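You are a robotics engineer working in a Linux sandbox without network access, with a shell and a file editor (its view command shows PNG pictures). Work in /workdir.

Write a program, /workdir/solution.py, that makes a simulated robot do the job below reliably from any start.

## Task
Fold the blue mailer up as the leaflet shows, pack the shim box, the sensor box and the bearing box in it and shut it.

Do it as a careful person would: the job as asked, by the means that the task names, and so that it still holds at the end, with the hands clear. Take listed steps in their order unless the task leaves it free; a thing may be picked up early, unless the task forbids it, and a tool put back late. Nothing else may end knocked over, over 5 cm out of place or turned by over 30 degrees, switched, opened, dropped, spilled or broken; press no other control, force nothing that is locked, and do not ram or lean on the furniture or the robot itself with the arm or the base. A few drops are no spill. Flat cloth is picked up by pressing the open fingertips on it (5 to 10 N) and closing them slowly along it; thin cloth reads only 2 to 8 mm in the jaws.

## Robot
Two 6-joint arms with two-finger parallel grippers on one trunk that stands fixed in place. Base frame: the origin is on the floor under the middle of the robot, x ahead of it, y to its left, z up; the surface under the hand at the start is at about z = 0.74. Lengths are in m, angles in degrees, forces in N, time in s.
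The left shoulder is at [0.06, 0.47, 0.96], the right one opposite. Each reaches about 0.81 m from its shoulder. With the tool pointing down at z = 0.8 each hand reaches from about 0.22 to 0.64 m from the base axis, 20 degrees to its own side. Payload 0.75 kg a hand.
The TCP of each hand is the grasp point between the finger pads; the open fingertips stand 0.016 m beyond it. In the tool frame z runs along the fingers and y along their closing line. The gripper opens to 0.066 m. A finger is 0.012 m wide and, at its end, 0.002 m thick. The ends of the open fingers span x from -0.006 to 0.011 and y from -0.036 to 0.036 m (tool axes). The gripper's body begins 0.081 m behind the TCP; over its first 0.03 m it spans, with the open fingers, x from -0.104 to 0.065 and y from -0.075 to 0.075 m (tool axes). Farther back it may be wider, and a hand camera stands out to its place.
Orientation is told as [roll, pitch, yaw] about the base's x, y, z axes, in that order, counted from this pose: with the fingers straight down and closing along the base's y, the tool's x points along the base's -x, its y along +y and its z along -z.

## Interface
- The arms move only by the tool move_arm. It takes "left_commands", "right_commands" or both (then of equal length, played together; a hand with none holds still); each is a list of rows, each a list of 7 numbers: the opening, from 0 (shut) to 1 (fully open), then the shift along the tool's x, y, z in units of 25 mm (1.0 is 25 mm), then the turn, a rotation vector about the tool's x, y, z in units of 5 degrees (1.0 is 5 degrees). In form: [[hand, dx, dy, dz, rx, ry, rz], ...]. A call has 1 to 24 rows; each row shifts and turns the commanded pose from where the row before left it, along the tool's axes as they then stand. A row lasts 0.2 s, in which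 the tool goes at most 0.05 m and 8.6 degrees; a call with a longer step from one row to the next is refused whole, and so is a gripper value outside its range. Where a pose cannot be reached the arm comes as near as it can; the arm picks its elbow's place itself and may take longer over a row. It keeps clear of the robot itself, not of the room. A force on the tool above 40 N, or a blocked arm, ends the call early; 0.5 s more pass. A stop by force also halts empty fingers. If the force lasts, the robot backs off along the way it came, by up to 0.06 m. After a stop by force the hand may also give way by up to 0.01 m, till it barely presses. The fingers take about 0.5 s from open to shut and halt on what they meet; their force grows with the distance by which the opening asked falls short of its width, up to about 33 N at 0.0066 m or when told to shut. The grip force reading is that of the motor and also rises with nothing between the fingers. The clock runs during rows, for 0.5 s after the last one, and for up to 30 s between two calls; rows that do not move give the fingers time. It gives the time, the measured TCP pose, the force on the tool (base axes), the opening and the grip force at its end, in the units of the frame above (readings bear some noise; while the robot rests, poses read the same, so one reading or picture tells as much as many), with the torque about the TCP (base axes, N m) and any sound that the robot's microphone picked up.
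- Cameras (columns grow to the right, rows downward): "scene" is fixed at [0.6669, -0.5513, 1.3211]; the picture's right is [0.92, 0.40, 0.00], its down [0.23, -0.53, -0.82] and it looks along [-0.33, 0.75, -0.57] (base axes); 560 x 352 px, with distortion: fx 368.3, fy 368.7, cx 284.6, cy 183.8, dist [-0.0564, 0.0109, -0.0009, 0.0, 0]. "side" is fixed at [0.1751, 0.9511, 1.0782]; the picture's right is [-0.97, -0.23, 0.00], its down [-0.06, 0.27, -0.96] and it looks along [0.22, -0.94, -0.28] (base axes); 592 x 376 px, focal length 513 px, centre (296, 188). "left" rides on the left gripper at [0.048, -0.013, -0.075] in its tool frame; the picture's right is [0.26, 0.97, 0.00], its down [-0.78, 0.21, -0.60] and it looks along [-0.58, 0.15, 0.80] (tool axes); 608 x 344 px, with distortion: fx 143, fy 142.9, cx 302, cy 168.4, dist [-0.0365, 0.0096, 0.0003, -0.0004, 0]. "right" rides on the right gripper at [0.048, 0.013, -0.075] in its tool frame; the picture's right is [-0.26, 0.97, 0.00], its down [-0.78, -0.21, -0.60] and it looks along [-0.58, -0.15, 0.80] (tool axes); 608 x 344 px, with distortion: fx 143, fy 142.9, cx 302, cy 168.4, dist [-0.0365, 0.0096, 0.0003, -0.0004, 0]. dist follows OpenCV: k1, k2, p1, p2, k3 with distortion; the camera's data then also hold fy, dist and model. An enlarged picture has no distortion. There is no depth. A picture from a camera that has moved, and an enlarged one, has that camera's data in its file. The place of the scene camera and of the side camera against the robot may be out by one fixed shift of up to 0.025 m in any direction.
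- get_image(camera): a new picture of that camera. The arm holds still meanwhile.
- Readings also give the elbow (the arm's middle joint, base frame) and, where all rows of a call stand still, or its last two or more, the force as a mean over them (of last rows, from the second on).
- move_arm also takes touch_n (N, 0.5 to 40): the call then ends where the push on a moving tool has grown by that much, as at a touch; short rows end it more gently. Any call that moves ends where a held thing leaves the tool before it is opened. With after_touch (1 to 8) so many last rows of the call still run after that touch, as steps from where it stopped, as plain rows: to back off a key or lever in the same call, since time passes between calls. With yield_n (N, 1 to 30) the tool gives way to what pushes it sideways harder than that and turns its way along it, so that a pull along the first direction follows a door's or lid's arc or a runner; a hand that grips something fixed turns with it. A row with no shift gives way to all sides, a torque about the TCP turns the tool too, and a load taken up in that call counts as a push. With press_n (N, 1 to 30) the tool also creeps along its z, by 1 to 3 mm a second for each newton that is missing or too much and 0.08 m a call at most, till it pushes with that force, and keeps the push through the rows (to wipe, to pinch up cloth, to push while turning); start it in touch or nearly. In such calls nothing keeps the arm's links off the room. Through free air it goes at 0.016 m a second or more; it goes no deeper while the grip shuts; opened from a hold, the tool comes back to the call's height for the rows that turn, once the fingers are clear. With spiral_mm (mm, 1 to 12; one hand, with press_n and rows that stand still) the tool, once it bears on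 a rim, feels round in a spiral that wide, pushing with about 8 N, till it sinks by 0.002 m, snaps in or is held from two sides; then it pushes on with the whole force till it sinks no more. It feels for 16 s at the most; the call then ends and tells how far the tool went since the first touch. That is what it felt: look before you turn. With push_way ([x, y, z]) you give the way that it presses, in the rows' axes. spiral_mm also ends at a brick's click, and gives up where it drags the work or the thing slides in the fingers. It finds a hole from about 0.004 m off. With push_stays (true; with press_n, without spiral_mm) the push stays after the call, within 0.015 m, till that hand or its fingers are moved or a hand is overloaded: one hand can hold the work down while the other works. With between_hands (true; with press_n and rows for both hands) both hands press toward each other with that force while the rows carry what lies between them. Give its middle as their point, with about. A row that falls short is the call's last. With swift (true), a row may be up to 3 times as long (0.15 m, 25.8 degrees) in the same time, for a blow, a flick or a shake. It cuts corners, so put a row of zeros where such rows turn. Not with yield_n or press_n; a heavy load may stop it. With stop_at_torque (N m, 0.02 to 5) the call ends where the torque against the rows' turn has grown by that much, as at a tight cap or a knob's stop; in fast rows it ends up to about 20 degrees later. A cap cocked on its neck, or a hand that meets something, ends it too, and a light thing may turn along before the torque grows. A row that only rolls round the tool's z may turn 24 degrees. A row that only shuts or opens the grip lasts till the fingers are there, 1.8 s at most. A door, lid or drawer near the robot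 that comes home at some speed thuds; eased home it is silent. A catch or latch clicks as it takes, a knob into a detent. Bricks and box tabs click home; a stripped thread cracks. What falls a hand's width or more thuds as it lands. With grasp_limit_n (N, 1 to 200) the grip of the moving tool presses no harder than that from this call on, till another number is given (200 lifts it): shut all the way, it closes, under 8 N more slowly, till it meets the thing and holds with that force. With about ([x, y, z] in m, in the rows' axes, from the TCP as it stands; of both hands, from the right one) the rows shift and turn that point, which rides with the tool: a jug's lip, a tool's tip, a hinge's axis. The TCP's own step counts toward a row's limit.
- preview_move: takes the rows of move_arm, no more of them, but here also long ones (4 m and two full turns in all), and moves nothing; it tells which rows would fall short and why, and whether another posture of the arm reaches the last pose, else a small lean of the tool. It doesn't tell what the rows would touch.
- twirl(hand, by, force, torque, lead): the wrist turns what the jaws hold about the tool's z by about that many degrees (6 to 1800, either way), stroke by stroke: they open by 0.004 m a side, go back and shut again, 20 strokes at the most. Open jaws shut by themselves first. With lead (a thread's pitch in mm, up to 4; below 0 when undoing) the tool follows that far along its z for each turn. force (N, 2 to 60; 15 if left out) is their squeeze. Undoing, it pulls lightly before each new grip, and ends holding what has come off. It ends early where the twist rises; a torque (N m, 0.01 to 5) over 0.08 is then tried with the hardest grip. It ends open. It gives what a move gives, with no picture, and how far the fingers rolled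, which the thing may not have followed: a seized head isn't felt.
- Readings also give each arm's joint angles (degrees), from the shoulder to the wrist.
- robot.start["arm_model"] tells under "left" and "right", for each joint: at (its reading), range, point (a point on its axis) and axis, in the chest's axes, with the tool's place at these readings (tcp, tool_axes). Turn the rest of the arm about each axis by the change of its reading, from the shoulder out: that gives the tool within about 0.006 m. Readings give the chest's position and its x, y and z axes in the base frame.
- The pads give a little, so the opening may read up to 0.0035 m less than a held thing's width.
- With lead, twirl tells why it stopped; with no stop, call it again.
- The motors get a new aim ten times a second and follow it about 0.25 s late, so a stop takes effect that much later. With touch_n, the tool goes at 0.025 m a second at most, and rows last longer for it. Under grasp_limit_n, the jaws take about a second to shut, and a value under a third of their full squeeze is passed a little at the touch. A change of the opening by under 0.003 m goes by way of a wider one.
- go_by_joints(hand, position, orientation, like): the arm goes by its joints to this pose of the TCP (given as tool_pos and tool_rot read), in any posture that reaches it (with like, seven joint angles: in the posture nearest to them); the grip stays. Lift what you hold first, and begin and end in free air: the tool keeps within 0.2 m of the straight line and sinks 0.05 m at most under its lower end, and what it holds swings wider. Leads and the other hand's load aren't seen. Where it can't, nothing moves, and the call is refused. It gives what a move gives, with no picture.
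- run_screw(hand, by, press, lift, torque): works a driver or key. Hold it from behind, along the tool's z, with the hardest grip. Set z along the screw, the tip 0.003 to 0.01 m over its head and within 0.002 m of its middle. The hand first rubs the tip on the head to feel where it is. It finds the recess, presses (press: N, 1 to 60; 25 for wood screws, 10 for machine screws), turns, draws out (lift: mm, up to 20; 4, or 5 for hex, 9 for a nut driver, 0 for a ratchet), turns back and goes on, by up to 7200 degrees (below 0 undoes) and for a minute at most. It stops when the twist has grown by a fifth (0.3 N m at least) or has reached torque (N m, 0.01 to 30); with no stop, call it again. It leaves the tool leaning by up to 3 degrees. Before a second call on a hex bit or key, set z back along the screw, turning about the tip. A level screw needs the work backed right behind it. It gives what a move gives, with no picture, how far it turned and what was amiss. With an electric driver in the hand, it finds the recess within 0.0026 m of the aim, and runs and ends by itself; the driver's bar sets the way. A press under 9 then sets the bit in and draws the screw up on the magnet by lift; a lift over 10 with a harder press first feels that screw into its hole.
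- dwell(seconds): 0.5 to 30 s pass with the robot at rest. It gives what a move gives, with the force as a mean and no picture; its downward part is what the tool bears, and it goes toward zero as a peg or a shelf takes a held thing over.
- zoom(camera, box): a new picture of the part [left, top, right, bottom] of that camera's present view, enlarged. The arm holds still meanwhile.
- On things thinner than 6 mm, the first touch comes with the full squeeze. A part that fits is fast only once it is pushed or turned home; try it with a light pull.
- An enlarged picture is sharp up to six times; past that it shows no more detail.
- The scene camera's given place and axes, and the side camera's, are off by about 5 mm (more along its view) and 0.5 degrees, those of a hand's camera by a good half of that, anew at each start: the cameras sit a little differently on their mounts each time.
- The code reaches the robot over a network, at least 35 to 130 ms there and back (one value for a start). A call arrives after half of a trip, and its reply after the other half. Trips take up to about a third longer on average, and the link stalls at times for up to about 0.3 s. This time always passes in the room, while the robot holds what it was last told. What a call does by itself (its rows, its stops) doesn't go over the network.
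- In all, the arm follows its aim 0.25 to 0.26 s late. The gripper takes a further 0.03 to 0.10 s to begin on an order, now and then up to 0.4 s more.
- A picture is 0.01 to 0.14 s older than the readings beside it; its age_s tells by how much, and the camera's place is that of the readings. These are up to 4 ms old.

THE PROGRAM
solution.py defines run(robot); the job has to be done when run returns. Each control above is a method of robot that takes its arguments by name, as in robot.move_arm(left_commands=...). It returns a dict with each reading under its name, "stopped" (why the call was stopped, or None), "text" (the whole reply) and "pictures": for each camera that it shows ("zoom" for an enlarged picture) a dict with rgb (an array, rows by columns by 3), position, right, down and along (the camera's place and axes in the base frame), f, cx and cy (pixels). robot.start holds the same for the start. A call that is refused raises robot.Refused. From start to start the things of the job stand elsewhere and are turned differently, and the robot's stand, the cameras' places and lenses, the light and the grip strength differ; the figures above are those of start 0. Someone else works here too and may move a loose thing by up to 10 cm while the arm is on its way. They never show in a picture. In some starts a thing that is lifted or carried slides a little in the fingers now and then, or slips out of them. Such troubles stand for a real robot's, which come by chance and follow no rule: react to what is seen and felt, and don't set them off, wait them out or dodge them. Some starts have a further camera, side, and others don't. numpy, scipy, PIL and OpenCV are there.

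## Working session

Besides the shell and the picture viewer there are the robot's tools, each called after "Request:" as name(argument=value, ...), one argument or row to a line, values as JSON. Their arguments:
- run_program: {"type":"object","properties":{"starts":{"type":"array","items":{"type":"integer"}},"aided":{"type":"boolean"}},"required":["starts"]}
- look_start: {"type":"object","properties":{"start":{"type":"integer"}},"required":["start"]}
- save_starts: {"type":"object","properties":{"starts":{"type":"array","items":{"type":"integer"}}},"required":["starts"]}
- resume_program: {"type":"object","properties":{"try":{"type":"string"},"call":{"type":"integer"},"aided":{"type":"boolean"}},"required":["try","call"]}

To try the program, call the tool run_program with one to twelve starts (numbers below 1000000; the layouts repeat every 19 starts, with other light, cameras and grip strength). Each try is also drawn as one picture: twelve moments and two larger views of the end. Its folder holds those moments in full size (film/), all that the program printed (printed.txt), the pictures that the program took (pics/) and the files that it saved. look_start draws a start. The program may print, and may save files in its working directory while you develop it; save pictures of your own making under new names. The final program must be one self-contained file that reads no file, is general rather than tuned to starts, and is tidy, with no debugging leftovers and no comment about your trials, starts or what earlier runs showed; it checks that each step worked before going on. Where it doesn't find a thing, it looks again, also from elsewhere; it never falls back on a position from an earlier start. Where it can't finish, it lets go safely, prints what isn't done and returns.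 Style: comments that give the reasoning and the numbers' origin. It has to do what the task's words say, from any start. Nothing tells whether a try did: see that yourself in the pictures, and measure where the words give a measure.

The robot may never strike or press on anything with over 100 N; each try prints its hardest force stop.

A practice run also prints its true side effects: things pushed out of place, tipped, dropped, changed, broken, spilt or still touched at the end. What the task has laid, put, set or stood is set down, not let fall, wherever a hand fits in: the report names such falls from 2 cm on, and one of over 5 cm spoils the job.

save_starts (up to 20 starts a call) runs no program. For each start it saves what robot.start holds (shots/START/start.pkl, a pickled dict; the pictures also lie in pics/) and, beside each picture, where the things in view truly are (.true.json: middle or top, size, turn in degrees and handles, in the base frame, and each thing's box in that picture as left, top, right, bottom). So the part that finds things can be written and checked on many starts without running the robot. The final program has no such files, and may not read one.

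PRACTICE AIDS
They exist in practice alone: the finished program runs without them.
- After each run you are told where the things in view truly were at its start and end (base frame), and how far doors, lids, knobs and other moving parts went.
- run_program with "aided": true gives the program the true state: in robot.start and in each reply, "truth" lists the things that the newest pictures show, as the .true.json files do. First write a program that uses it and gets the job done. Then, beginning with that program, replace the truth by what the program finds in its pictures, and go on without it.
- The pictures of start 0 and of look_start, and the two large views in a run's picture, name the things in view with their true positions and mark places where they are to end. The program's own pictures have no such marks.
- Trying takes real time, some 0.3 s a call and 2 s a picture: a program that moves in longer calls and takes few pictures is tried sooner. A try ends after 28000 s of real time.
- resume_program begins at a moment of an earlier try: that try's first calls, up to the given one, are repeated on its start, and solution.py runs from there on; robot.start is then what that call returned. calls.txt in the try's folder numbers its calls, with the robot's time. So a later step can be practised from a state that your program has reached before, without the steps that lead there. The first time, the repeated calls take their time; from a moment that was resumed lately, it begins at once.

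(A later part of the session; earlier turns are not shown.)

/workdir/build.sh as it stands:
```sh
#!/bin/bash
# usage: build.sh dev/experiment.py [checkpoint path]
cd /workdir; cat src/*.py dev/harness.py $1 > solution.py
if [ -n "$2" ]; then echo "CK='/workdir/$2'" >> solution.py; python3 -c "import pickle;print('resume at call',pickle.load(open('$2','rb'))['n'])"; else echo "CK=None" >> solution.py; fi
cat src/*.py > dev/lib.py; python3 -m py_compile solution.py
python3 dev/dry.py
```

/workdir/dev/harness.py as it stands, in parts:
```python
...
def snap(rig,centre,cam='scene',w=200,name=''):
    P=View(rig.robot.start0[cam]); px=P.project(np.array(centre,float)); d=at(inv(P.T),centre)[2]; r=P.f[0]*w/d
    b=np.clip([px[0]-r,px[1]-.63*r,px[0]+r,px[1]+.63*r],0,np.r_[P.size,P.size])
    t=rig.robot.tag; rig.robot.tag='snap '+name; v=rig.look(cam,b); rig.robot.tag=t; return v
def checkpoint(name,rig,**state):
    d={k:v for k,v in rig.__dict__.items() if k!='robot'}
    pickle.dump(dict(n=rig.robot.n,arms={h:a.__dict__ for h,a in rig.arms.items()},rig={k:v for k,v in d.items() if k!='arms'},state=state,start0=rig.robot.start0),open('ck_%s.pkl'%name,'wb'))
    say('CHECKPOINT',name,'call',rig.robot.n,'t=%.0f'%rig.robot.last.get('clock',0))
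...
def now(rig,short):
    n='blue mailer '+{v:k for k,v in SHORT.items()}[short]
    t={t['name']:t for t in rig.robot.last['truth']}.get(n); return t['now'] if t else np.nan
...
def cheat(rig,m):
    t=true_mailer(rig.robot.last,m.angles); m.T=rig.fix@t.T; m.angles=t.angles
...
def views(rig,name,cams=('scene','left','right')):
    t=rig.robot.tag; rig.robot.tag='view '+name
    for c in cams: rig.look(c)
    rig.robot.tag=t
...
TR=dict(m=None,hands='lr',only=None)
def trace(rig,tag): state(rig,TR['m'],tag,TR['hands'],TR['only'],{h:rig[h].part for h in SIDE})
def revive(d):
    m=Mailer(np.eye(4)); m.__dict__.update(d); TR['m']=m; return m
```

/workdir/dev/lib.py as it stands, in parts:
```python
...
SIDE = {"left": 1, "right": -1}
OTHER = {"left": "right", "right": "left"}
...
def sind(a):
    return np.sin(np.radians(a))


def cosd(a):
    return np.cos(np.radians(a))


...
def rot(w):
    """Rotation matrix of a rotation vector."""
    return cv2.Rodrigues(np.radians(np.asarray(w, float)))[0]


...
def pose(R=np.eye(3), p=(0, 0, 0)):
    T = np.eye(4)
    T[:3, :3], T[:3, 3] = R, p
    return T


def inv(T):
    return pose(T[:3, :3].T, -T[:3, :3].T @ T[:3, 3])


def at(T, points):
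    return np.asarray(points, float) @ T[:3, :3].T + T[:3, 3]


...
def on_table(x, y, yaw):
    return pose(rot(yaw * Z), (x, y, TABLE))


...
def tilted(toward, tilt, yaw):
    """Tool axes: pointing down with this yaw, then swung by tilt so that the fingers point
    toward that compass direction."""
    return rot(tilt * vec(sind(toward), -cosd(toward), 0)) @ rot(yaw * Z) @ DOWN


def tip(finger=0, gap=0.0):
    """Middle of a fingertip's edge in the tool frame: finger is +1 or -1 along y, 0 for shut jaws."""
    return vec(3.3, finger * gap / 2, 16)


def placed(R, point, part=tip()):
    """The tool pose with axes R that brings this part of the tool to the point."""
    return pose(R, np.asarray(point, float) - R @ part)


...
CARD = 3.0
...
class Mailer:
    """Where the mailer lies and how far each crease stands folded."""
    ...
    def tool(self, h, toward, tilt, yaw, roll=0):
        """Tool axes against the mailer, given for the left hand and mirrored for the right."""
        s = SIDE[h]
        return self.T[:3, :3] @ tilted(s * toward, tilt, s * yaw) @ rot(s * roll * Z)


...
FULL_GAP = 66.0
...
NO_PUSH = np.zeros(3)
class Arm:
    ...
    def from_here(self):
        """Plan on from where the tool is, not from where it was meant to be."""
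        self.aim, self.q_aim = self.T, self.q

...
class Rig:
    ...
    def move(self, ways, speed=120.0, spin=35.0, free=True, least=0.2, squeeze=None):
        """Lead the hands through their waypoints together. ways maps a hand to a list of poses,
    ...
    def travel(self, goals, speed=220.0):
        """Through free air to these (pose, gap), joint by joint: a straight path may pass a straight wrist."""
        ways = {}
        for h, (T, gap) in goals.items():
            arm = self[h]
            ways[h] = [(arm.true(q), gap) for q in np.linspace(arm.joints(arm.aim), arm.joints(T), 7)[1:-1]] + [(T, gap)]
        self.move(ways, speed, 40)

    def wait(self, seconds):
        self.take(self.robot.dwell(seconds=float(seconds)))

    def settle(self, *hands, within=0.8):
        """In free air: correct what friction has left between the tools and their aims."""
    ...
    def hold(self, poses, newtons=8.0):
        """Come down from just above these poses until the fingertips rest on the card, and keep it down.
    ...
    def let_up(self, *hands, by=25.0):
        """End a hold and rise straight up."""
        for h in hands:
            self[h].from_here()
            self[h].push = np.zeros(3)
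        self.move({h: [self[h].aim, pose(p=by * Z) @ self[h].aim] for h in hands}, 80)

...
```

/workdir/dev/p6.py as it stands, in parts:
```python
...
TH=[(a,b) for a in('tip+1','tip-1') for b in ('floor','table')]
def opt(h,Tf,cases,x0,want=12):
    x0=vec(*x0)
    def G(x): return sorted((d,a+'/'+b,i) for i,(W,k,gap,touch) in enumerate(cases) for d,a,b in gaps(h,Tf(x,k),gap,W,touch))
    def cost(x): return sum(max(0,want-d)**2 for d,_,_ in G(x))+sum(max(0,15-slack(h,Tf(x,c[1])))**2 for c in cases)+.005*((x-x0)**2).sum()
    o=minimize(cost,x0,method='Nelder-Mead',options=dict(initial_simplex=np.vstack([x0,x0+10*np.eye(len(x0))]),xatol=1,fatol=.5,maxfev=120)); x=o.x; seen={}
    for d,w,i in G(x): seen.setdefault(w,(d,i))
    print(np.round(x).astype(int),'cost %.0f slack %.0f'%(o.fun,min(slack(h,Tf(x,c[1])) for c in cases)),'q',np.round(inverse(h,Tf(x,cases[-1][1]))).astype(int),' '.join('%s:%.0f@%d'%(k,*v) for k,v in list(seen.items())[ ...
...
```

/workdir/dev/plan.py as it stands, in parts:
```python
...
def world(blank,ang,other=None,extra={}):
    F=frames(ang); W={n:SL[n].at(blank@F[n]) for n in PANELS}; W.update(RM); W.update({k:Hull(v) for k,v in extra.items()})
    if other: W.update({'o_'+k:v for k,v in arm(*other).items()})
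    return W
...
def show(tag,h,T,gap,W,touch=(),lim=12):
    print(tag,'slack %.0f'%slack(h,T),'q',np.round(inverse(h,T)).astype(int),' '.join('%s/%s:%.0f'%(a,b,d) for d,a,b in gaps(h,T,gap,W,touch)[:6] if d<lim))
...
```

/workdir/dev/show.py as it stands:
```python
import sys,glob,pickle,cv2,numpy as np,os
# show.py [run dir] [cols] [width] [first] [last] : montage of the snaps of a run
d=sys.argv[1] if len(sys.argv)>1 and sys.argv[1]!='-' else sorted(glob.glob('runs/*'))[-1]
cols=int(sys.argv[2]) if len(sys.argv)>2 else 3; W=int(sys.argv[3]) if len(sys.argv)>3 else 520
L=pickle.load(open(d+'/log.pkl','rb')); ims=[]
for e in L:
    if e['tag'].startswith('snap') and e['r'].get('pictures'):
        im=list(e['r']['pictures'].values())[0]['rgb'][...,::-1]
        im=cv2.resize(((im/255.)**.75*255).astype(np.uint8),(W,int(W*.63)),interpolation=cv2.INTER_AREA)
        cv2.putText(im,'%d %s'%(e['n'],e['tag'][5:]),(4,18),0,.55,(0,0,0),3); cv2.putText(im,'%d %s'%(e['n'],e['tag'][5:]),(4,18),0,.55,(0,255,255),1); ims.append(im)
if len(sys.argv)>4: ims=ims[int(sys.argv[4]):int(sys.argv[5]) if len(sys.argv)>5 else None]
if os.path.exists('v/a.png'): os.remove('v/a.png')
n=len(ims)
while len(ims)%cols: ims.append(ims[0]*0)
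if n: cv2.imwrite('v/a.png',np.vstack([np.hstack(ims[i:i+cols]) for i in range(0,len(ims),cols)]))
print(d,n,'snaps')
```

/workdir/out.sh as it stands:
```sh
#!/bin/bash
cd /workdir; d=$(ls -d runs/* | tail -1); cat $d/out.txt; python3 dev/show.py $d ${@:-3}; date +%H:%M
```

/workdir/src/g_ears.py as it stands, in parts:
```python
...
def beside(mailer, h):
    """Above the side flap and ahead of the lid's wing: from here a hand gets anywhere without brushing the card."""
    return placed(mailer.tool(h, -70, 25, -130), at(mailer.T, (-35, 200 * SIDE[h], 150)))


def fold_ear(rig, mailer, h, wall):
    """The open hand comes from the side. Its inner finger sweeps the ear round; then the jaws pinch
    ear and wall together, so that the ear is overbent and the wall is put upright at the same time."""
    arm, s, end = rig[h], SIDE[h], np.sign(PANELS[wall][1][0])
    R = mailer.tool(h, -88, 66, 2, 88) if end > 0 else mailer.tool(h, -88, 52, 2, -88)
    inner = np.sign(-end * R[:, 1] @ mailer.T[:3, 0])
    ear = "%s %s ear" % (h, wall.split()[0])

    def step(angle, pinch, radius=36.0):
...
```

```bash
cd /workdir; cat > src/h_sides.py <<'EOF'


# ---------------------------------------------------------------- the double side walls

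def on_flap(mailer, h, wall, curl, r):
    """A point on the inner wall's outer face, r from its crease, and that face's inward normal, with
    the outer wall at the angle wall and the two creases at the wall's top bent by curl in all."""
    frame = mailer.frame(h + " inner wall", {h + " outer wall": wall, h + " wall top": curl / 2, h + " inner wall": curl / 2})
    return at(frame, (0, SIDE[h] * (173.1 + r), 0)), frame[:3, 2]


def curl_flap(rig, mailer, h):
    """Raise the flat side flap by its end. The outer fingertip lands on the table just beyond the cut
    edge, closes on it and rises with it by friction. Then the hand tilts, so that this finger
    becomes a scoop, and keeps the flap curled up till its three creases have taken a set."""
    arm, s, gap = rig[h], SIDE[h], FULL_GAP - 18
    out = s * mailer.T[:3, 1]

    def to(z):
        return placed(mailer.tool(h, -90, 12, 0), at(mailer.T, (0, s * 247.5, z)), tip(s, FULL_GAP))
    rig.travel({h: (to(35), FULL_GAP)})
    rig.move({h: [to(8)]}, 60)
    rig.settle(h, within=1.5)
    rig.move({h: [to(-1.5)]}, 15, free=False)
    arm.from_here()
    T, arm.part, arm.drag = arm.T, tip(s, gap), np.zeros(6)
    rig.move({h: [(T, FULL_GAP, -6 * Z), (T, gap, -6 * Z - 4 * out), T, T, T]}, free=False, squeeze=200)
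    trace(rig, "pinched")

    def scoop(wall, curl, r, tilt, inward):
        point, normal = on_flap(mailer, h, wall, curl, r)
        R = mailer.tool(h, -90 + max(0, wall - 20) / 3, tilt, max(0, wall - 20) / 3)
        return placed(R, point, arm.part), gap, curl / 28 * normal - inward * out
    for steps in ([(1, 0, 65, 12, 4), (3, 0, 65, 12, 4), (6, 2, 65, 18, 3)], [(9, 5, 64, 32, 2)], [(13, 10, 61, 46, 1.5)],
                  [(18, 16, 57, 56, 1)], [(32, 30, 54, 60, 0)], [(42, 42, 52, 60, 0), (52, 56, 50, 60, 0)], [(62, 70, 48, 60, 0.5)]):
        rig.move({h: [scoop(*step) for step in steps]}, 30, 25, free=False)
        trace(rig, "scoop %s" % (steps[-1],))
    rig.wait(6)
    trace(rig, "held")
    rig.move({h: [scoop(48, 52, 52, 60, 0)[:2] + (NO_PUSH,), scoop(32, 34, 56, 60, 0)[:2]]}, 60, free=False)
    rig.move({h: [pose(p=50 * out) @ arm.aim, pose(p=70 * out + 60 * Z) @ arm.aim]}, 100)
    arm.part = tip()


def roll_flap(rig, mailer, h):
    """The inner finger rolls the curled flap over and down into the box, while the outer one backs
    the outer wall; then the jaws close on the double wall, and the tabs click into the floor."""
    arm, s = rig[h], SIDE[h]

    def step(wall, curl, r, tilt, newtons):
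        point, normal = on_flap(mailer, h, wall, curl, r)
        # The hand leans away from the lid, to keep its camera off the wing.
        R = mailer.T[:3, :3] @ rot(-s * tilt * X) @ tilted(0, 10, -170 * s)
        gap = np.clip((94.7 - s * at(inv(mailer.T), point)[1]) / cosd(tilt) / cosd(10), 0, FULL_GAP) if wall > 85 else FULL_GAP
        arm.part = tip(s, gap)
        return placed(R, point, arm.part), gap, newtons * normal
    start = step(20, 25, 42, 15, 0)[0]
    rig.travel({h: (pose(p=70 * Z) @ start, FULL_GAP)})
    rig.move({h: [step(30, 35, 45, 18, 0)]}, 80)
    for row in ((42, 44, 45, 20, 0.5), (52, 56, 45, 22, 1), (62, 70, 44, 22, 1.5), (75, 80, 43, 22, 2), (88, 90, 42, 22, 2.5),
                (90, 110, 44, 20, 3), (90, 130, 46, 15, 3), (90, 150, 48, 8, 2), (90, 168, 48, 2, 1), (90, 180, 48, -2, 0)):
        rig.move({h: [step(*row)]}, 30, free=False)
        trace(rig, "roll %s gap %.0f" % (row, arm.gap))
    rig.move({h: [(arm.aim, 0)] * 3}, free=False, squeeze=200)
    trace(rig, "pinch gap %.0f" % arm.gap)
    snap(rig, at(mailer.T, (0, 60 * s, 50)), "scene", 170)
    rig.wait(3)
    arm.from_here()
    arm.part = tip()
    rig.move({h: [(arm.aim, 26, NO_PUSH)] * 3}, free=False)
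    trace(rig, "open")
    rig.move({h: [pose(p=65 * Z) @ arm.aim]}, 60)
EOF
cat > dev/p8.py <<'EOF'
from p6 import *
m=Mailer(on_table(402,0,0)); blank=m.T
base=dict(F=87,B=87,lid=-6,Lbe=98,Rbe=98,Lfe=98,Rfe=98)
h='left'; Ws=[]; s=1
for wall,curl,r,tilt in ((62,70,44,22),(88,90,42,22),(90,130,46,15),(90,168,48,2),(90,180,48,-2)):
    point,_=on_flap(m,h,wall,curl,r); R=rot(-tilt*X)@tilted(0,10,-170); gap=np.clip((94.7-point[1])/cosd(tilt)/cosd(10),0,66) if wall>85 else 66
    T=placed(R,point,tip(1,gap)); ang=dict(base,Lout=wall,Ltop=curl/2,Lin=curl/2)
    show('%d %d'%(wall,curl),h,T,gap,world(blank,ang),[(a,b) for a in ('tip+1','tip-1') for b in ('Lout','Lin','Ltop')]+[('f+1','Lin'),('f-1','Lout')])
    if wall>70: Ws.append(world(blank,dict(ang,Rout=90,Rtop=90,Rin=90),(h,T,gap)))
for p in ((0,-50),(-10,-50),(10,-50)):
  for x0 in ((0,10,-180),(-20,15,-135),(0,15,-90),(0,15,-225),(0,15,90)):
    print(p,end=' '); opt('right',lambda x,k:placed(tool(blank,'right',*x),at(blank,(*p,4.5))),[(W,0,0,TH) for W in (Ws[0],Ws[-1])],x0,14)
EOF
cat src/*.py > dev/lib.py; cd dev; time python3 p8.py
```

```text
62 70 slack 22 q [  42   21  108   19   30 -141] 
88 90 slack 22 q [  47   29   98   14   30 -132] f-1/Ltop:8 tip-1/Lfe:8 f-1/Lfe:12
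90 130 slack 26 q [  49   35   94    4   34 -122] tip-1/Lfe:8 f-1/Lfe:10
90 168 slack 30 q [  52   40   85   -9   47 -113] f+1/Lbe:5 tip+1/Lbe:5 f-1/Lfe:5 tip+1/Lfe:7 f+1/Lfe:8 f-1/Ltop:8
90 180 slack 29 q [  52   41   83  -12   52 -111] tip+1/Lfe:-2 f-1/Ltop:-2 f+1/Lfe:-1 f+1/Lbe:-1 tip+1/Lbe:0 f-1/Lfe:3
(0, -50) [  18    9 -178] cost 871 slack 20 q [  55   50   70  -10   58 -119] rail/o_rail:-11@1 rail/Lin:5@0 rail/o_f+1:7@0 rail/o_tip+1:10@0 f+1/Rfe:11@0
(0, -50) [   2   13 -117] cost 2017 slack 22 q [ 56  48  75 -15  51 -53] bracket/o_rail:-11@1 rail/o_rail:-3@1 f+1/F:1@0 f+1/Rfe:4@0 f+1/Rin:5@0
(0, -50) [  18    9 -178] cost 910 slack 20 q [  55   50   70  -10   58 -118] rail/o_rail:-11@1 rail/Lin:5@0 rail/o_f+1:6@0 rail/o_tip+1:10@0 f+1/Rfe:11@0
(0, -50) [  18    9 -178] cost 882 slack 20 q [  55   50   70  -10   58 -119] rail/o_rail:-11@1 rail/Lin:5@0 rail/o_f+1:7@0 rail/o_tip+1:10@0 f+1/Rfe:11@0
(0, -50) [36 16 89] cost 1070 slack 17 q [ 57  53  65 -18  64 154] camera/Lin:-8@0 camera/o_rail:6@1 motor/o_rail:7@1 f-1/Rfe:8@0 rail/F:8@0
(-10, -50) [  54    4 -180] cost 1077 slack 18 q [  53   52   66   -4   63 -125] rail/o_rail:-15@1 rail/o_f+1:6@0 rail/o_tip+1:9@0 rail/Lin:10@0 f-1/F:10@0
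(-10, -50) [   1   11 -113] cost 2011 slack 23 q [ 56  47  75 -12  52 -51] bracket/o_rail:-10@1 f+1/F:-4@0 rail/o_rail:0@1 f+1/Rin:5@0 f+1/Rfe:5@0
(-10, -50) [   1   11 -113] cost 2009 slack 22 q [ 56  48  75 -12  52 -51] bracket/o_rail:-10@1 f+1/F:-4@0 rail/o_rail:0@1 f+1/Rin:5@0 f+1/Rfe:6@0
(-10, -50) [  55    4 -180] cost 1087 slack 18 q [  53   52   66   -4   64 -125] rail/o_rail:-15@1 rail/o_f+1:6@0 rail/o_tip+1:9@0 rail/Lin:9@0 f-1/F:10@0
(-10, -50) [50 13 90] cost 977 slack 16 q [ 57  54  63 -14  68 153] camera/Lin:-8@0 camera/o_rail:5@1 motor/o_rail:6@1 rail/lid:8@0 f-1/F:8@0
(10, -50) [  12   13 -177] cost 885 slack 20 q [  55   50   71  -15   55 -114] rail/o_rail:-9@1 rail/Lin:2@0 rail/o_f+1:7@0 rail/o_tip+1:10@0 f+1/Rfe:10@0
(10, -50) [  12   13 -177] cost 899 slack 20 q [  55   50   71  -15   55 -115] rail/o_rail:-9@1 rail/Lin:2@0 rail/o_f+1:7@0 rail/o_tip+1:10@0 camera/lid:10@0
(10, -50) [  15   12 -179] cost 930 slack 20 q [  55   50   70  -14   56 -117] rail/o_rail:-9@1 rail/Lin:2@0 rail/o_f+1:6@0 camera/lid:8@0 rail/o_tip+1:9@0
(10, -50) [  15   12 -179] cost 902 slack 20 q [  55   50   70  -14   56 -117] rail/o_rail:-9@1 rail/Lin:2@0 rail/o_f+1:6@0 camera/lid:8@0 rail/o_tip+1:9@0
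(10, -50) [29 20 89] cost 1333 slack 17 q [ 58  53  67 -23  61 157] camera/Lin:-8@0 rail/F:2@0 f-1/Rfe:7@0 rail/lid:7@0 camera/o_rail:7@1
real	0m5.340s
user	0m5.423s
sys	0m0.052s
```

```bash
cd /workdir; python3 - <<'EOF'
s=open('src/h_sides.py').read()
s=s.replace('''        trace(rig, "roll %s gap %.0f" % (row, arm.gap))
''','''        trace(rig, "roll %s gap %.0f" % (row, arm.gap))
        if row[1] == 130:
            snap(rig, at(mailer.T, (0, 60 * s, 50)), "scene", 170)
            leave_floor(rig, mailer, OTHER[h])
            trace(rig, "holder gone")
''')
open('src/h_sides.py','w').write(s)
s=open('src/g_ears.py').read()
s=s.replace('''def fold_ear(''','''def enter_floor(rig, mailer, h, x, y, tilt, newtons=22):
    """Come in between the raised walls and hold the floor down, y toward the hand's own side."""
    R = mailer.tool(h, 0, tilt, -180)
    T = placed(R, at(mailer.T, (x, y * SIDE[h], CARD + 1.5)))
    rig.travel({h: (placed(R, at(mailer.T, (-15, y * SIDE[h], 120))), 0)})
    rig.move({h: [pose(p=mailer.T[:3, :3] @ (-4, 0, 40)) @ T]})
    rig.hold({h: T}, newtons)


def leave_floor(rig, mailer, h):
    rig.let_up(h, by=10)
    y = at(inv(mailer.T) @ rig[h].aim, tip())[1]
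    rig.move({h: [placed(mailer.tool(h, 0, 14, -180), at(mailer.T, (-22, y, 120)))]})
    rig.travel({h: (beside(mailer, h), 0)})


def fold_ear(''')
open('src/g_ears.py','w').write(s)
EOF
cat > dev/x20.py <<'EOF'
def experiment(rig,m):
    m=revive(m)
    for h in SIDE:
        o=OTHER[h]; s=SIDE[h]; N=h[0].upper(); TR['only']='F B %sfe %sbe %sout %stop %sin'%(N,N,N,N,N); TR['hands']=h[0]
        enter_floor(rig,m,o,0,50,12); cheat(rig,m); trace(rig,'holding')
        curl_flap(rig,m,h); cheat(rig,m); trace(rig,'curled')
        snap(rig,at(m.T,(0,60*s,50)),'scene',200)
        checkpoint('curled_'+h,rig,m=m.__dict__)
        if now(rig,N+'out')<15: return
        roll_flap(rig,m,h); cheat(rig,m); trace(rig,'rolled')
        rig.travel({h:(beside(m,h),0)}); snap(rig,at(m.T,(0,60*s,50)),'scene',170)
        checkpoint('side_'+h,rig,m=m.__dict__)
        if now(rig,N+'in')<75: return
EOF
./build.sh dev/x20.py runs/048_start1/ck_ears_right.pkl
```

```text
resume at call 338
dry: 37 s enter_floor:849 r f+1/Rfe 3
```

Request:
resume_program(
  try="048_start1",
  call=338,
  aided=true,
)

```text
start 1: the program ran to its end; ended at 697 s after 44 calls; force stops 0; side effects: none; picture: runs/049_start1/film.png
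truly, at the start (base frame, m): blue mailer middle [0.298, -0.024, 0.741], turned -61.0 degrees; shim box middle [0.337, 0.45, 0.748], turned 135.0 degrees; blue mailer inside top [0.301, -0.022, 0.743], turned -61.0 degrees; sensor box middle [0.496, 0.313, 0.748], turned 99.0 degrees; bearing box middle [0.226, -0.379, 0.748], turned 143.0 degrees; blue mailer left lid wing middle [0.407, 0.16, 0.741], turned to 0.0 degrees (shut 90.0, open 0.0); blue mailer left back ear middle [0.323, 0.121, 0.741], turned to 0.0 degrees (shut 90.0, open 0.0); blue mailer right outer wall middle [0.36, -0.138, 0.741], turned to -0.0 degrees (shut 90.0, open 0.0); blue mailer right wall top middle [0.379, -0.173, 0.741], turned to 0.0 degrees (shut 90.0, open 0.0); blue mailer right front ear middle [0.272, -0.169, 0.741], turned to -0.0 degrees (shut 90.0, open 0.0); blue mailer right back ear middle [0.433, -0.081, 0.741], turned to 0.0 degrees (shut 90.0, open 0.0); blue mailer left inner wall middle [0.198, 0.16, 0.741], turned to 0.0 degrees (shut 90.0, open 0.0); blue mailer right inner wall middle [0.398, -0.207, 0.741], turned to 0.0 degrees (shut 90.0, open 0.0); blue mailer front wall middle [0.216, -0.068, 0.741], turned to -0.0 degrees (shut 90.0, open 0.0); blue mailer left wall top middle [0.216, 0.125, 0.741], turned to 0.0 degrees (shut 90.0, open 0.0); blue mailer back wall middle [0.379, 0.021, 0.741], turned to -0.0 degrees (shut 90.0, open 0.0)
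truly, at the end (base frame, m): blue mailer middle [0.404, -0.004, 0.741], turned -91.0 degrees; shim box middle [0.337, 0.45, 0.748], turned 135.0 degrees; blue mailer inside top [0.408, -0.004, 0.743], turned -91.0 degrees; sensor box middle [0.496, 0.313, 0.748], turned 99.0 degrees; bearing box middle [0.226, -0.379, 0.748], turned 143.0 degrees; blue mailer left lid wing middle [0.495, 0.103, 0.864], turned to 0.7 degrees (shut 90.0, open 0.0); blue mailer right lid wing middle [0.49, -0.115, 0.864], turned to 1.1 degrees (shut 90.0, open 0.0); blue mailer left inner wall middle [0.408, 0.205, 0.742], turned to 0.5 degrees (shut 90.0, open 0.0); blue mailer left front ear middle [0.372, 0.088, 0.778], turned to 86.2 degrees (shut 90.0, open 0.0); blue mailer right front ear middle [0.368, -0.088, 0.778], turned to 102.3 degrees (shut 90.0, open 0.0); blue mailer right inner wall middle [0.399, -0.213, 0.742], turned to -0.1 degrees (shut 90.0, open 0.0); blue mailer left wall top middle [0.407, 0.166, 0.742], turned to 0.4 degrees (shut 90.0, open 0.0); blue mailer right wall top middle [0.4, -0.174, 0.742], turned to 0.5 degrees (shut 90.0, open 0.0); blue mailer right outer wall middle [0.401, -0.134, 0.742], turned to 0.1 degrees (shut 90.0, open 0.0); blue mailer left outer wall middle [0.407, 0.126, 0.741], turned to -0.0 degrees (shut 90.0, open 0.0); blue mailer right back ear middle [0.441, -0.089, 0.781], turned to 102.5 degrees (shut 90.0, open 0.0)
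truly, parts that move: blue mailer left lid wing turns from 90 (shut) to 0 (open) degrees: 0 at the start, 0 to 0.9 on the way, 0.7 at the end; blue mailer left back ear turns from 90 (shut) to 0 (open) degrees: 0 at the start, 0 to 103.3 on the way, 103.3 at the end; blue mailer right outer wall turns from 90 (shut) to 0 (open) degrees: -0 at the start, -0 to 0.1 on the way, 0.1 at the end; blue mailer right wall top turns from 90 (shut) to 0 (open) degrees: 0 at the start, 0 to 1.2 on the way, 0.5 at the end; blue mailer right front ear turns from 90 (shut) to 0 (open) degrees: -0 at the start, -0 to 172 on the way, 102.3 at the end; blue mailer right back ear turns from 90 (shut) to 0 (open) degrees: 0 at the start, 0 to 102.9 on the way, 102.5 at the end; blue mailer left inner wall turns from 90 (shut) to 0 (open) degrees: 0 at the start, -0.1 to 3.4 on the way, 0.5 at the end; blue mailer right inner wall turns from 90 (shut) to 0 (open) degrees: 0 at the start, -0.1 to 0 on the way, -0.1 at the end
```

```bash
cd /workdir; ./out.sh
```

```text
holding t628 l[-34 199 153] e[-1 0 -3] M(403,2,0 y-3 t0) F=87 B=80 Lfe=102 Lbe=103
pinched t637 l[-1 243 2] e[-1 -3 1] M(403,2,0 y-3 t0) F=87 B=80 Lfe=102 Lbe=103 Lout=0 Ltop=0 Lin=0
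scoop (6, 2, 65, 18, 3) t638 l[-2 242 15] e[-2 -4 2] M(404,1,0 y-3 t0) F=87 B=80 Lfe=102 Lbe=103 Lout=2 Ltop=4 Lin=3
scoop (9, 5, 64, 32, 2) t640 l[-2 230 28] e[-1 5 0] M(404,1,0 y-3 t0) F=87 B=80 Lfe=102 Lbe=103 Lout=0 Ltop=0 Lin=1
scoop (13, 10, 61, 46, 1.5) t641 l[-3 225 43] e[0 4 -1] M(404,1,0 y-3 t0) F=87 B=80 Lfe=102 Lbe=103 Lout=0 Ltop=0 Lin=1
scoop (18, 16, 57, 56, 1) t642 l[-3 215 57] e[0 3 0] M(404,1,0 y-3 t0) F=87 B=80 Lfe=102 Lout=0 Ltop=0 Lin=0
scoop (32, 30, 54, 60, 0) t644 l[-3 185 93] e[0 3 0] M(403,1,0 y-3 t0) F=87 B=80 Lbe=103 Lout=0 Ltop=0 Lin=0
scoop (52, 56, 50, 60, 0) t647 l[-7 120 113] e[5 6 1] M(403,1,0 y-3 t0) F=87 B=80 Lfe=102 Lbe=103 Lout=0 Ltop=0
scoop (62, 70, 48, 60, 0.5) t649 l[-8 90 107] e[6 7 3] M(403,1,0 y-3 t0) F=87 B=80 Lfe=102 Lbe=103 Lout=0
held t655 l[-7 89 107] e[5 7 2] M(403,1,0 y-3 t0) F=87 B=80 Lfe=102 Lbe=103 Lout=0
curled t660 l[-1 243 176] e[-1 0 1] M(403,1,0 y-3 t0) F=87 B=80 Lfe=102 Lbe=103
CHECKPOINT curled_left call 359 t=660
roll (42, 44, 45, 20, 0.5) gap 66 t668 l[-2 152 102] e[2 3 -1] M(403,1,0 y-3 t0) F=87 B=80 Lfe=102 Lout=0 Ltop=0 Lin=0
roll (52, 56, 45, 22, 1) gap 66 t670 l[-2 124 110] e[2 3 -1] M(403,1,0 y-3 t0) F=87 B=80 Lfe=102 Lbe=103 Lout=0 Ltop=0 Lin=0
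roll (62, 70, 44, 22, 1.5) gap 66 t672 l[-5 96 106] e[4 2 1] M(403,1,0 y-3 t0) F=87 B=80 Lfe=102 Lbe=103 Lout=0 Ltop=0
roll (75, 80, 43, 22, 2) gap 66 t673 l[-4 70 96] e[4 1 2] M(403,1,0 y-3 t0) F=87 B=80 Lfe=102 Lbe=103 Lout=0 Ltop=0
roll (88, 90, 42, 22, 2.5) gap 50 t675 l[-1 50 80] e[1 -1 3] M(403,1,0 y-3 t0) F=87 B=80 Lfe=102 Lbe=103 Lout=0 Ltop=0
roll (90, 110, 44, 20, 3) gap 53 t676 l[2 49 62] e[-2 -4 3] M(403,1,0 y-3 t0) F=87 B=80 Lfe=102 Lbe=103 Lout=0 Ltop=0
roll (90, 130, 46, 15, 3) gap 46 t678 l[1 59 46] e[-2 -8 3] M(403,1,0 y-3 t0) F=87 B=80 Lfe=102 Lbe=103 Lout=0 Ltop=0
holder gone t683 l[3 58 46] e[-3 -7 3] M(403,0,0 y-3 t0) F=87 B=80 Lfe=102 Lbe=103 Lout=0 Ltop=0 Lin=0
roll (90, 150, 48, 8, 2) gap 35 t684 l[3 67 36] e[-2 -5 0] M(403,0,0 y-3 t0) F=87 B=80 Lfe=102 Lbe=103 Lout=0 Ltop=0 Lin=0
roll (90, 168, 48, 2, 1) gap 20 t685 l[2 77 29] e[-1 -2 -1] M(403,0,0 y-3 t0) F=87 B=80 Lfe=102 Lbe=103 Lout=0 Ltop=0 Lin=0
roll (90, 180, 48, -2, 0) gap 10 t687 l[1 84 28] e[1 1 -2] M(402,1,0 y-3 t0) F=86 B=80 Lfe=96 Lbe=103 Lout=0 Ltop=0 Lin=0
pinch gap 1 t688 l[2 89 29] e[0 1 -2] M(404,-4,1 y-1 t0) F=86 B=79 Lfe=86 Lbe=103 Lout=0 Ltop=0 Lin=0
open t693 l[2 93 30] e[0 1 -1] M(404,-4,0 y-1 t0) F=86 B=79 Lfe=86 Lbe=103 Lout=0 Ltop=0 Lin=0
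rolled t694 l[0 92 94] e[1 2 -1] M(404,-4,0 y-1 t0) F=86 B=79 Lfe=86 Lbe=103 Lout=0 Ltop=0 Lin=0
CHECKPOINT side_left call 382 t=697
runs/049_start1 4 snaps
11:53
```

```bash
cd /workdir; python3 - <<'EOF'
s=open('src/h_sides.py').read()
a=s.index('def curl_flap'); b=s.index('def roll_flap')
s=s[:a]+'''def catch_flap(rig, mailer, h):
    """Raise the flat side flap by its end. The outer fingertip lands on the table just beyond the cut
    edge, closes on it and rises with it by friction; the flap is kept up till it has taken a set."""
    arm, s, gap = rig[h], SIDE[h], FULL_GAP - 18
    out = s * mailer.T[:3, 1]

    def to(z):
        return placed(mailer.tool(h, -90, 12, 0), at(mailer.T, (0, s * 247.5, z)), tip(s, FULL_GAP))
    rig.travel({h: (to(35), FULL_GAP)})
    rig.move({h: [to(8)]}, 60)
    rig.settle(h, within=1.5)
    rig.move({h: [to(-1.5)]}, 15, free=False)
    arm.from_here()
    T, arm.part, arm.drag = arm.T, tip(s, gap), np.zeros(6)
    rig.move({h: [(T, FULL_GAP, -6 * Z), (T, gap, -6 * Z - 4 * out), T, T, T]}, free=False, squeeze=200)
    trace(rig, "pinched")
    rig.move({h: [(pose(p=79 * (sind(a) * Z - (1 - cosd(a)) * out)) @ T, gap, -4 * out) for a in range(4, 45, 4)]},
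             25, free=False)
    trace(rig, "up")
    rig.wait(5)
    trace(rig, "held")
    arm.from_here()
    arm.part, arm.push = tip(), NO_PUSH
    rig.move({h: [(pose(p=15 * out) @ arm.aim, FULL_GAP), pose(p=35 * out + 15 * Z) @ arm.aim]}, 60, free=False, least=0.4)


def curl_flap(rig, mailer, h):
    """One finger scoops under the flap's raised end and keeps the flap curled up till its three
    creases have taken a set."""
    arm, s = rig[h], SIDE[h]
    out, arm.part = s * mailer.T[:3, 1], tip(s, FULL_GAP)

    def to(y, tilt, z):
        return placed(mailer.tool(h, -90, tilt, 0), at(mailer.T, (0, s * y, z)), arm.part)

    def scoop(wall, curl, r):
        point, normal = on_flap(mailer, h, wall, curl, r)
        swing = max(0, wall - 20) / 3
        return placed(mailer.tool(h, swing - 90, 60, swing), point, arm.part), FULL_GAP, curl / 28 * normal
    rig.move({h: [(to(262, 35, 35), FULL_GAP), to(258, 60, 12), to(255, 60, 4)]}, 80)
    rig.settle(h)
    rig.move({h: [to(224, 60, 4)]}, 30, free=False)
    trace(rig, "under")
    for step in ((8, 16, 54), (18, 22, 54), (32, 32, 52), (42, 42, 52), (52, 56, 50), (62, 70, 48)):
        rig.move({h: [scoop(*step)]}, 40, 25, free=False)
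        trace(rig, "scoop %s" % (step,))
    rig.wait(6)
    trace(rig, "held")
    rig.move({h: [scoop(48, 52, 52)[:2] + (NO_PUSH,), scoop(32, 34, 56)[:2]]}, 60, free=False)
    rig.move({h: [pose(p=50 * out) @ arm.aim, pose(p=70 * out + 60 * Z) @ arm.aim]}, 100)
    arm.part = tip()


'''+s[b:]
open('src/h_sides.py','w').write(s)
EOF
cat > dev/x20.py <<'EOF'
def angles(rig,m,h):
    views(rig,'x',('scene',)); cheat(rig,m); return [m.angles[h+' '+k] for k in ('outer wall','wall top','inner wall')]
def experiment(rig,m):
    m=revive(m)
    for h in SIDE:
        o=OTHER[h]; s=SIDE[h]; N=h[0].upper(); TR['only']='F B %sfe %sbe %sout %stop %sin'%(N,N,N,N,N); TR['hands']=h[0]
        enter_floor(rig,m,o,0,50,12); cheat(rig,m); trace(rig,'holding'); TR['only']='%sout %stop %sin'%(N,N,N)
        for k in range(4):
            catch_flap(rig,m,h); a=angles(rig,m,h); trace(rig,'caught')
            if 2*a[0]+a[1]+a[2]>5: break
        else: return
        curl_flap(rig,m,h); a=angles(rig,m,h); trace(rig,'curled')
        snap(rig,at(m.T,(0,60*s,50)),'scene',200)
        checkpoint('curled_'+h,rig,m=m.__dict__)
        if a[0]<15: return
        TR['only']='F B %sfe %sbe %sout %stop %sin'%(N,N,N,N,N)
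        roll_flap(rig,m,h); cheat(rig,m); trace(rig,'rolled')
        rig.travel({h:(beside(m,h),0)}); snap(rig,at(m.T,(0,60*s,50)),'scene',170); a=angles(rig,m,h)
        checkpoint('side_'+h,rig,m=m.__dict__)
        if a[2]<75: return
EOF
./build.sh dev/x20.py runs/048_start1/ck_ears_right.pkl
```

```text
resume at call 338
dry: 78 s enter_floor:849 r f+1/Rfe 3
```

Request:
resume_program(
  try="048_start1",
  call=338,
  aided=true,
)

```text
start 1: the program ran to its end; ended at 693 s after 38 calls; force stops 0; side effects: spares box is still touched; picture: runs/050_start1/film.png
truly, at the start (base frame, m): blue mailer middle [0.298, -0.024, 0.741], turned -61.0 degrees; shim box middle [0.337, 0.45, 0.748], turned 135.0 degrees; blue mailer inside top [0.301, -0.022, 0.743], turned -61.0 degrees; sensor box middle [0.496, 0.313, 0.748], turned 99.0 degrees; bearing box middle [0.226, -0.379, 0.748], turned 143.0 degrees; blue mailer left lid wing middle [0.407, 0.16, 0.741], turned to 0.0 degrees (shut 90.0, open 0.0); blue mailer left back ear middle [0.323, 0.121, 0.741], turned to 0.0 degrees (shut 90.0, open 0.0); blue mailer right outer wall middle [0.36, -0.138, 0.741], turned to -0.0 degrees (shut 90.0, open 0.0); blue mailer right wall top middle [0.379, -0.173, 0.741], turned to 0.0 degrees (shut 90.0, open 0.0); blue mailer right front ear middle [0.272, -0.169, 0.741], turned to -0.0 degrees (shut 90.0, open 0.0); blue mailer right back ear middle [0.433, -0.081, 0.741], turned to 0.0 degrees (shut 90.0, open 0.0); blue mailer left inner wall middle [0.198, 0.16, 0.741], turned to 0.0 degrees (shut 90.0, open 0.0); blue mailer right inner wall middle [0.398, -0.207, 0.741], turned to 0.0 degrees (shut 90.0, open 0.0); blue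 mailer front wall middle [0.216, -0.068, 0.741], turned to -0.0 degrees (shut 90.0, open 0.0); blue mailer left wall top middle [0.216, 0.125, 0.741], turned to 0.0 degrees (shut 90.0, open 0.0); blue mailer back wall middle [0.379, 0.021, 0.741], turned to -0.0 degrees (shut 90.0, open 0.0)
truly, at the end (base frame, m): blue mailer middle [0.403, 0.0, 0.741], turned -93.0 degrees; shim box middle [0.337, 0.45, 0.748], turned 135.0 degrees; blue mailer inside top [0.407, 0.0, 0.743], turned -93.0 degrees; sensor box middle [0.496, 0.313, 0.748], turned 99.0 degrees; bearing box middle [0.226, -0.379, 0.748], turned 143.0 degrees; blue mailer right front ear middle [0.365, -0.082, 0.778], turned to 102.5 degrees (shut 90.0, open 0.0); blue mailer right back ear middle [0.437, -0.086, 0.78], turned to 102.6 degrees (shut 90.0, open 0.0); blue mailer front wall middle [0.344, 0.003, 0.778], turned to 86.7 degrees (shut 90.0, open 0.0); blue mailer right outer wall middle [0.396, -0.129, 0.742], turned to 0.4 degrees (shut 90.0, open 0.0); blue mailer back wall middle [0.465, -0.003, 0.778], turned to 80.0 degrees (shut 90.0, open 0.0); blue mailer right wall top middle [0.394, -0.169, 0.742], turned to 0.4 degrees (shut 90.0, open 0.0); blue mailer left inner wall middle [0.411, 0.166, 0.831], turned to 9.7 degrees (shut 90.0, open 0.0); blue mailer left front ear middle [0.373, 0.087, 0.778], turned to 101.6 degrees (shut 90.0, open 0.0); blue mailer left back ear middle [0.445, 0.083, 0.78], turned to 102.7 degrees (shut 90.0, open 0.0); blue mailer lid middle [0.49, -0.004, 0.865], turned to -9.9 degrees (shut 90.0, open 0.0); blue mailer right lid wing middle [0.484, -0.113, 0.865], turned to 1.1 degrees (shut 90.0, open 0.0)
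truly, parts that move: blue mailer left lid wing turns from 90 (shut) to 0 (open) degrees: 0 at the start, 0 to 0.8 on the way, 0.7 at the end; blue mailer left back ear turns from 90 (shut) to 0 (open) degrees: 0 at the start, 0 to 102.7 on the way, 102.7 at the end; blue mailer right outer wall turns from 90 (shut) to 0 (open) degrees: -0 at the start, -0 to 0.5 on the way, 0.4 at the end; blue mailer right wall top turns from 90 (shut) to 0 (open) degrees: 0 at the start, 0 to 0.5 on the way, 0.4 at the end; blue mailer right front ear turns from 90 (shut) to 0 (open) degrees: -0 at the start, -0 to 102.6 on the way, 102.5 at the end; blue mailer right back ear turns from 90 (shut) to 0 (open) degrees: 0 at the start, 0 to 102.6 on the way, 102.6 at the end; blue mailer left inner wall turns from 90 (shut) to 0 (open) degrees: 0 at the start, -0.1 to 22.4 on the way, 9.7 at the end; blue mailer right inner wall turns from 90 (shut) to 0 (open) degrees: 0 at the start, -0.1 to 0 on the way, -0.1 at the end
```

```bash
cd /workdir; ./out.sh
```

```text
holding t628 l[-34 200 153] e[-1 0 -3] M(402,1,0 y-3 t0) F=87 B=80 Lfe=102 Lbe=103
pinched t637 l[1 243 2] e[-1 -4 0] M(403,1,0 y-3 t0) Lout=0 Ltop=0 Lin=0
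up t642 l[-3 205 58] e[4 12 -1] M(402,1,0 y-3 t0) Lout=0 Ltop=1 Lin=1
held t647 l[-2 204 61] e[2 13 -4] M(402,1,0 y-3 t0) Lout=0 Ltop=1 Lin=1
caught t649 l[0 216 82] e[-2 0 -1] M(402,1,0 y-3 t0) Lout=0 Ltop=1 Lin=1
pinched t655 l[1 242 2] e[-1 -4 1] M(403,0,0 y-3 t0) Lout=0 Ltop=1 Lin=1
up t660 l[-3 209 59] e[2 8 -2] M(403,0,0 y-3 t0) Lout=13 Ltop=17 Lin=22
held t665 l[-3 206 62] e[2 10 -4] M(403,0,0 y-3 t0) Lout=14 Ltop=19 Lin=22
caught t667 l[-2 217 82] e[-1 1 0] M(403,0,0 y-3 t0) Lout=0 Ltop=5 Lin=8
under t674 l[1 222 4] e[-1 2 0] M(403,0,0 y-3 t0) Lout=0 Ltop=5 Lin=8
scoop (8, 16, 54) t675 l[1 222 33] e[-1 1 1] M(403,0,0 y-3 t0) Lout=7 Ltop=9 Lin=11
scoop (18, 22, 54) t676 l[1 210 62] e[-1 1 -1] M(403,0,0 y-3 t0) Lout=17 Ltop=12 Lin=14
scoop (32, 32, 52) t678 l[1 183 92] e[-1 1 0] M(403,0,0 y-3 t0) Lout=32 Ltop=16 Lin=18
scoop (42, 42, 52) t680 l[-1 157 108] e[1 1 0] M(403,0,0 y-3 t0) Lout=48 Ltop=14 Lin=17
scoop (52, 56, 50) t681 l[-1 123 117] e[1 2 -3] M(403,0,0 y-3 t0) Lout=65 Ltop=14 Lin=16
scoop (62, 70, 48) t682 l[-3 93 110] e[3 2 0] M(403,0,0 y-3 t0) Lout=83 Ltop=13 Lin=15
held t689 l[-3 92 110] e[3 4 -1] M(403,0,0 y-3 t0) Lout=84 Ltop=12 Lin=14
curled t693 l[0 236 186] e[1 1 -2] M(403,0,0 y-3 t0) Lin=10
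CHECKPOINT curled_left call 376 t=693
runs/050_start1 1 snaps
11:59
```

```bash
cd /workdir; tail -24 runs/050_start1/calls.txt | cut -c1-90; cat dev/mkck.py
```

```text
353 650.6 s move_arm
354 651.8 s move_arm
355 653.2 s move_arm
356 654.7 s move_arm
357 659.8 s move_arm
358 665.4 s dwell
359 667.0 s move_arm
360 667.0 s get_image
361 669.4 s move_arm
362 670.2 s move_arm
363 670.9 s move_arm
364 671.7 s move_arm
365 673.5 s move_arm
366 674.8 s move_arm
367 676.3 s move_arm
368 678.1 s move_arm
369 679.5 s move_arm
370 681.0 s move_arm
371 682.4 s move_arm
372 689.0 s dwell
373 691.3 s move_arm
374 693.3 s move_arm
375 693.4 s get_image
376 693.4 s zoom
# mkck.py runs/NNN n : a checkpoint ck_n.pkl from the log entry of call n
from model import *
import os; from lib import PANELS
src=open('/workdir/dev/harness.py').read(); exec(src[src.index('SHORT='):src.index('def snap')]); exec(src[src.index('PIV='):src.index('def cheat')])
d=sys.argv[1]; n=int(sys.argv[2]); L=pickle.load(open(d+'/log.pkl','rb')); e=[e for e in L if e['n']==n][0]
base=pickle.load(open(sys.argv[3] if len(sys.argv)>3 else glob.glob(d+'/ck_*.pkl')[0],'rb')); arms={}
ang=dict(base['state']['m']['angles'])
for x in L:
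    if x['n']<=n and any(t['name']=='blue mailer' for t in x['r'].get('truth',[])): M=true_mailer(x['r'],ang); ang=M.angles
r=[x['r'] for x in L if x['n']<=n and 'clock' in x['r']][-1]
for h in SIDE: a=Arm.__new__(Arm); a.__dict__.update(e['arms'][h]); a.update(r); arms[h]=a.__dict__
M.T=e['fix']@M.T
pickle.dump(dict(base,n=n,arms=arms,state=dict(m=M.__dict__)),open(d+'/ck_%d.pkl'%n,'wb'))
```

View /workdir/v/a.png

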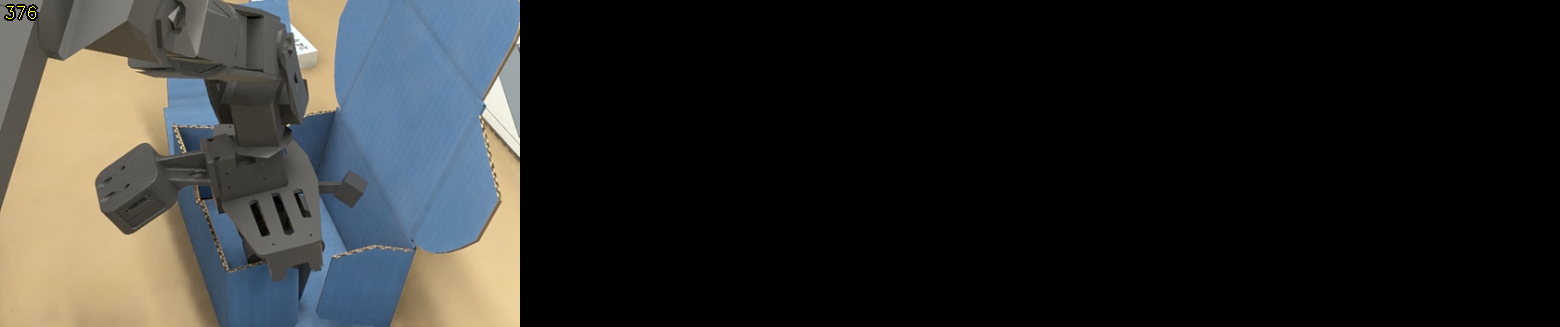

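```bash
cd /workdir; python3 dev/mkck.py runs/050_start1 360; python3 - <<'EOF'
s=open('src/h_sides.py').read()
s=s.replace('''    def scoop(wall, curl, r):
        point, normal = on_flap(mailer, h, wall, curl, r)
        swing = max(0, wall - 20) / 3
        return placed(mailer.tool(h, swing - 90, 60, swing), point, arm.part), FULL_GAP, curl / 28 * normal
''','''    def scoop(wall, curl, r, tilt=60, gap=FULL_GAP, newtons=0):
        point, normal = on_flap(mailer, h, wall, curl, r)
        swing, arm.part = max(0, wall - 20) / 4, tip(s, gap)
        return placed(mailer.tool(h, swing - 90, tilt, swing), point, arm.part), gap, newtons * normal
''')
s=s.replace('''    for step in ((8, 16, 54), (18, 22, 54), (32, 32, 52), (42, 42, 52), (52, 56, 50), (62, 70, 48)):
''','''    for step in ((8, 18, 54), (18, 24, 54, 60, 66, 0.5), (34, 30, 52, 60, 66, 1), (52, 32, 50, 60, 60, 1.5),
                 (70, 34, 48, 60, 45, 2), (86, 40, 46, 58, 25, 2.5), (90, 60, 46, 55, 5, 3), (90, 78, 46, 52, 0, 4)):
''')
s=s.replace('''    rig.move({h: [scoop(48, 52, 52)[:2] + (NO_PUSH,), scoop(32, 34, 56)[:2]]}, 60, free=False)
''','''    rig.move({h: [scoop(80, 54, 46, 55, 0, 1.5), scoop(60, 46, 48, 55, 0), scoop(36, 34, 52, 55, 0)]}, 60, free=False)
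''')
open('src/h_sides.py','w').write(s)
s=open('dev/x20.py').read()
s=s.replace('''        enter_floor(rig,m,o,0,50,12); cheat''','''        if s<0: enter_floor(rig,m,o,0,50,12)
        cheat''').replace('''            catch_flap(rig,m,h); a''','''            if s>0: break
            catch_flap(rig,m,h); a''').replace("('scene',))","('scene',h))").replace("        if a[0]<15: return\n","")
open('dev/x20.py','w').write(s)
EOF
./build.sh dev/x20.py runs/050_start1/ck_360.pkl
```

```text
resume at call 360
dry: 61 s curl_flap:949 l tip-1/o_rail 11; roll_flap:975 l f+1/o_rail 4; leave_floor:853 r rail/o_f+1 4; leave_floor:855 r rail/o_rail -18,rail/o_f+1 7; roll_flap:989 l f+1/Lfe 4
```

Request:
resume_program(
  try="050_start1",
  call=360,
  aided=true,
)

```text
start 1: the program ran to its end; ended at 715 s after 27 calls; force stops 1, the hardest at 40 N; side effects: spares box left inner is still touched; picture: runs/051_start1/film.png
truly, at the start (base frame, m): blue mailer middle [0.298, -0.024, 0.741], turned -61.0 degrees; shim box middle [0.337, 0.45, 0.748], turned 135.0 degrees; blue mailer inside top [0.301, -0.022, 0.743], turned -61.0 degrees; sensor box middle [0.496, 0.313, 0.748], turned 99.0 degrees; bearing box middle [0.226, -0.379, 0.748], turned 143.0 degrees; blue mailer left lid wing middle [0.407, 0.16, 0.741], turned to 0.0 degrees (shut 90.0, open 0.0); blue mailer left back ear middle [0.323, 0.121, 0.741], turned to 0.0 degrees (shut 90.0, open 0.0); blue mailer right outer wall middle [0.36, -0.138, 0.741], turned to -0.0 degrees (shut 90.0, open 0.0); blue mailer right wall top middle [0.379, -0.173, 0.741], turned to 0.0 degrees (shut 90.0, open 0.0); blue mailer right front ear middle [0.272, -0.169, 0.741], turned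 to -0.0 degrees (shut 90.0, open 0.0); blue mailer right back ear middle [0.433, -0.081, 0.741], turned to 0.0 degrees (shut 90.0, open 0.0); blue mailer left inner wall middle [0.198, 0.16, 0.741], turned to 0.0 degrees (shut 90.0, open 0.0); blue mailer right inner wall middle [0.398, -0.207, 0.741], turned to 0.0 degrees (shut 90.0, open 0.0); blue mailer front wall middle [0.216, -0.068, 0.741], turned to -0.0 degrees (shut 90.0, open 0.0); blue mailer left wall top middle [0.216, 0.125, 0.741], turned to 0.0 degrees (shut 90.0, open 0.0); blue mailer back wall middle [0.379, 0.021, 0.741], turned to -0.0 degrees (shut 90.0, open 0.0)
truly, at the end (base frame, m): blue mailer middle [0.419, -0.01, 0.741], turned -102.0 degrees; shim box middle [0.337, 0.45, 0.748], turned 135.0 degrees; blue mailer inside top [0.423, -0.011, 0.743], turned -102.0 degrees; sensor box middle [0.496, 0.313, 0.748], turned 99.0 degrees; bearing box middle [0.226, -0.379, 0.748], turned 143.0 degrees; blue mailer left wall top middle [0.437, 0.076, 0.817], turned to 45.6 degrees (shut 90.0, open 0.0); blue mailer left inner wall middle [0.43, 0.044, 0.839], turned to 9.0 degrees (shut 90.0, open 0.0); blue mailer right front ear middle [0.368, -0.086, 0.778], turned to 102.4 degrees (shut 90.0, open 0.0); blue mailer left outer wall middle [0.437, 0.08, 0.778], turned to 92.1 degrees (shut 90.0, open 0.0); blue mailer right back ear middle [0.44, -0.101, 0.781], turned to 102.5 degrees (shut 90.0, open 0.0); blue mailer left front ear middle [0.394, 0.069, 0.778], turned to 132.6 degrees (shut 90.0, open 0.0); blue mailer front wall middle [0.361, 0.002, 0.778], turned to 86.0 degrees (shut 90.0, open 0.0); blue mailer left back ear middle [0.474, 0.064, 0.781], turned to 103.4 degrees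 (shut 90.0, open 0.0); blue mailer right outer wall middle [0.392, -0.138, 0.742], turned to 0.0 degrees (shut 90.0, open 0.0); blue mailer back wall middle [0.481, -0.023, 0.778], turned to 79.0 degrees (shut 90.0, open 0.0); blue mailer left lid wing middle [0.528, 0.078, 0.864], turned to 0.7 degrees (shut 90.0, open 0.0)
truly, parts that move: blue mailer left lid wing turns from 90 (shut) to 0 (open) degrees: 0 at the start, 0 to 0.8 on the way, 0.7 at the end; blue mailer left back ear turns from 90 (shut) to 0 (open) degrees: 0 at the start, 0 to 104.1 on the way, 103.4 at the end; blue mailer right outer wall turns from 90 (shut) to 0 (open) degrees: -0 at the start, -0 to 0.5 on the way, 0 at the end; blue mailer right wall top turns from 90 (shut) to 0 (open) degrees: 0 at the start, 0 to 0.5 on the way, 0.4 at the end; blue mailer right front ear turns from 90 (shut) to 0 (open) degrees: -0 at the start, -0 to 102.6 on the way, 102.4 at the end; blue mailer right back ear turns from 90 (shut) to 0 (open) degrees: 0 at the start, 0 to 102.6 on the way, 102.5 at the end; blue mailer left inner wall turns from 90 (shut) to 0 (open) degrees: 0 at the start, -0.1 to 24.7 on the way, 9 at the end; blue mailer right inner wall turns from 90 (shut) to 0 (open) degrees: 0 at the start, -0.1 to 0 on the way, -0.1 at the end
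```

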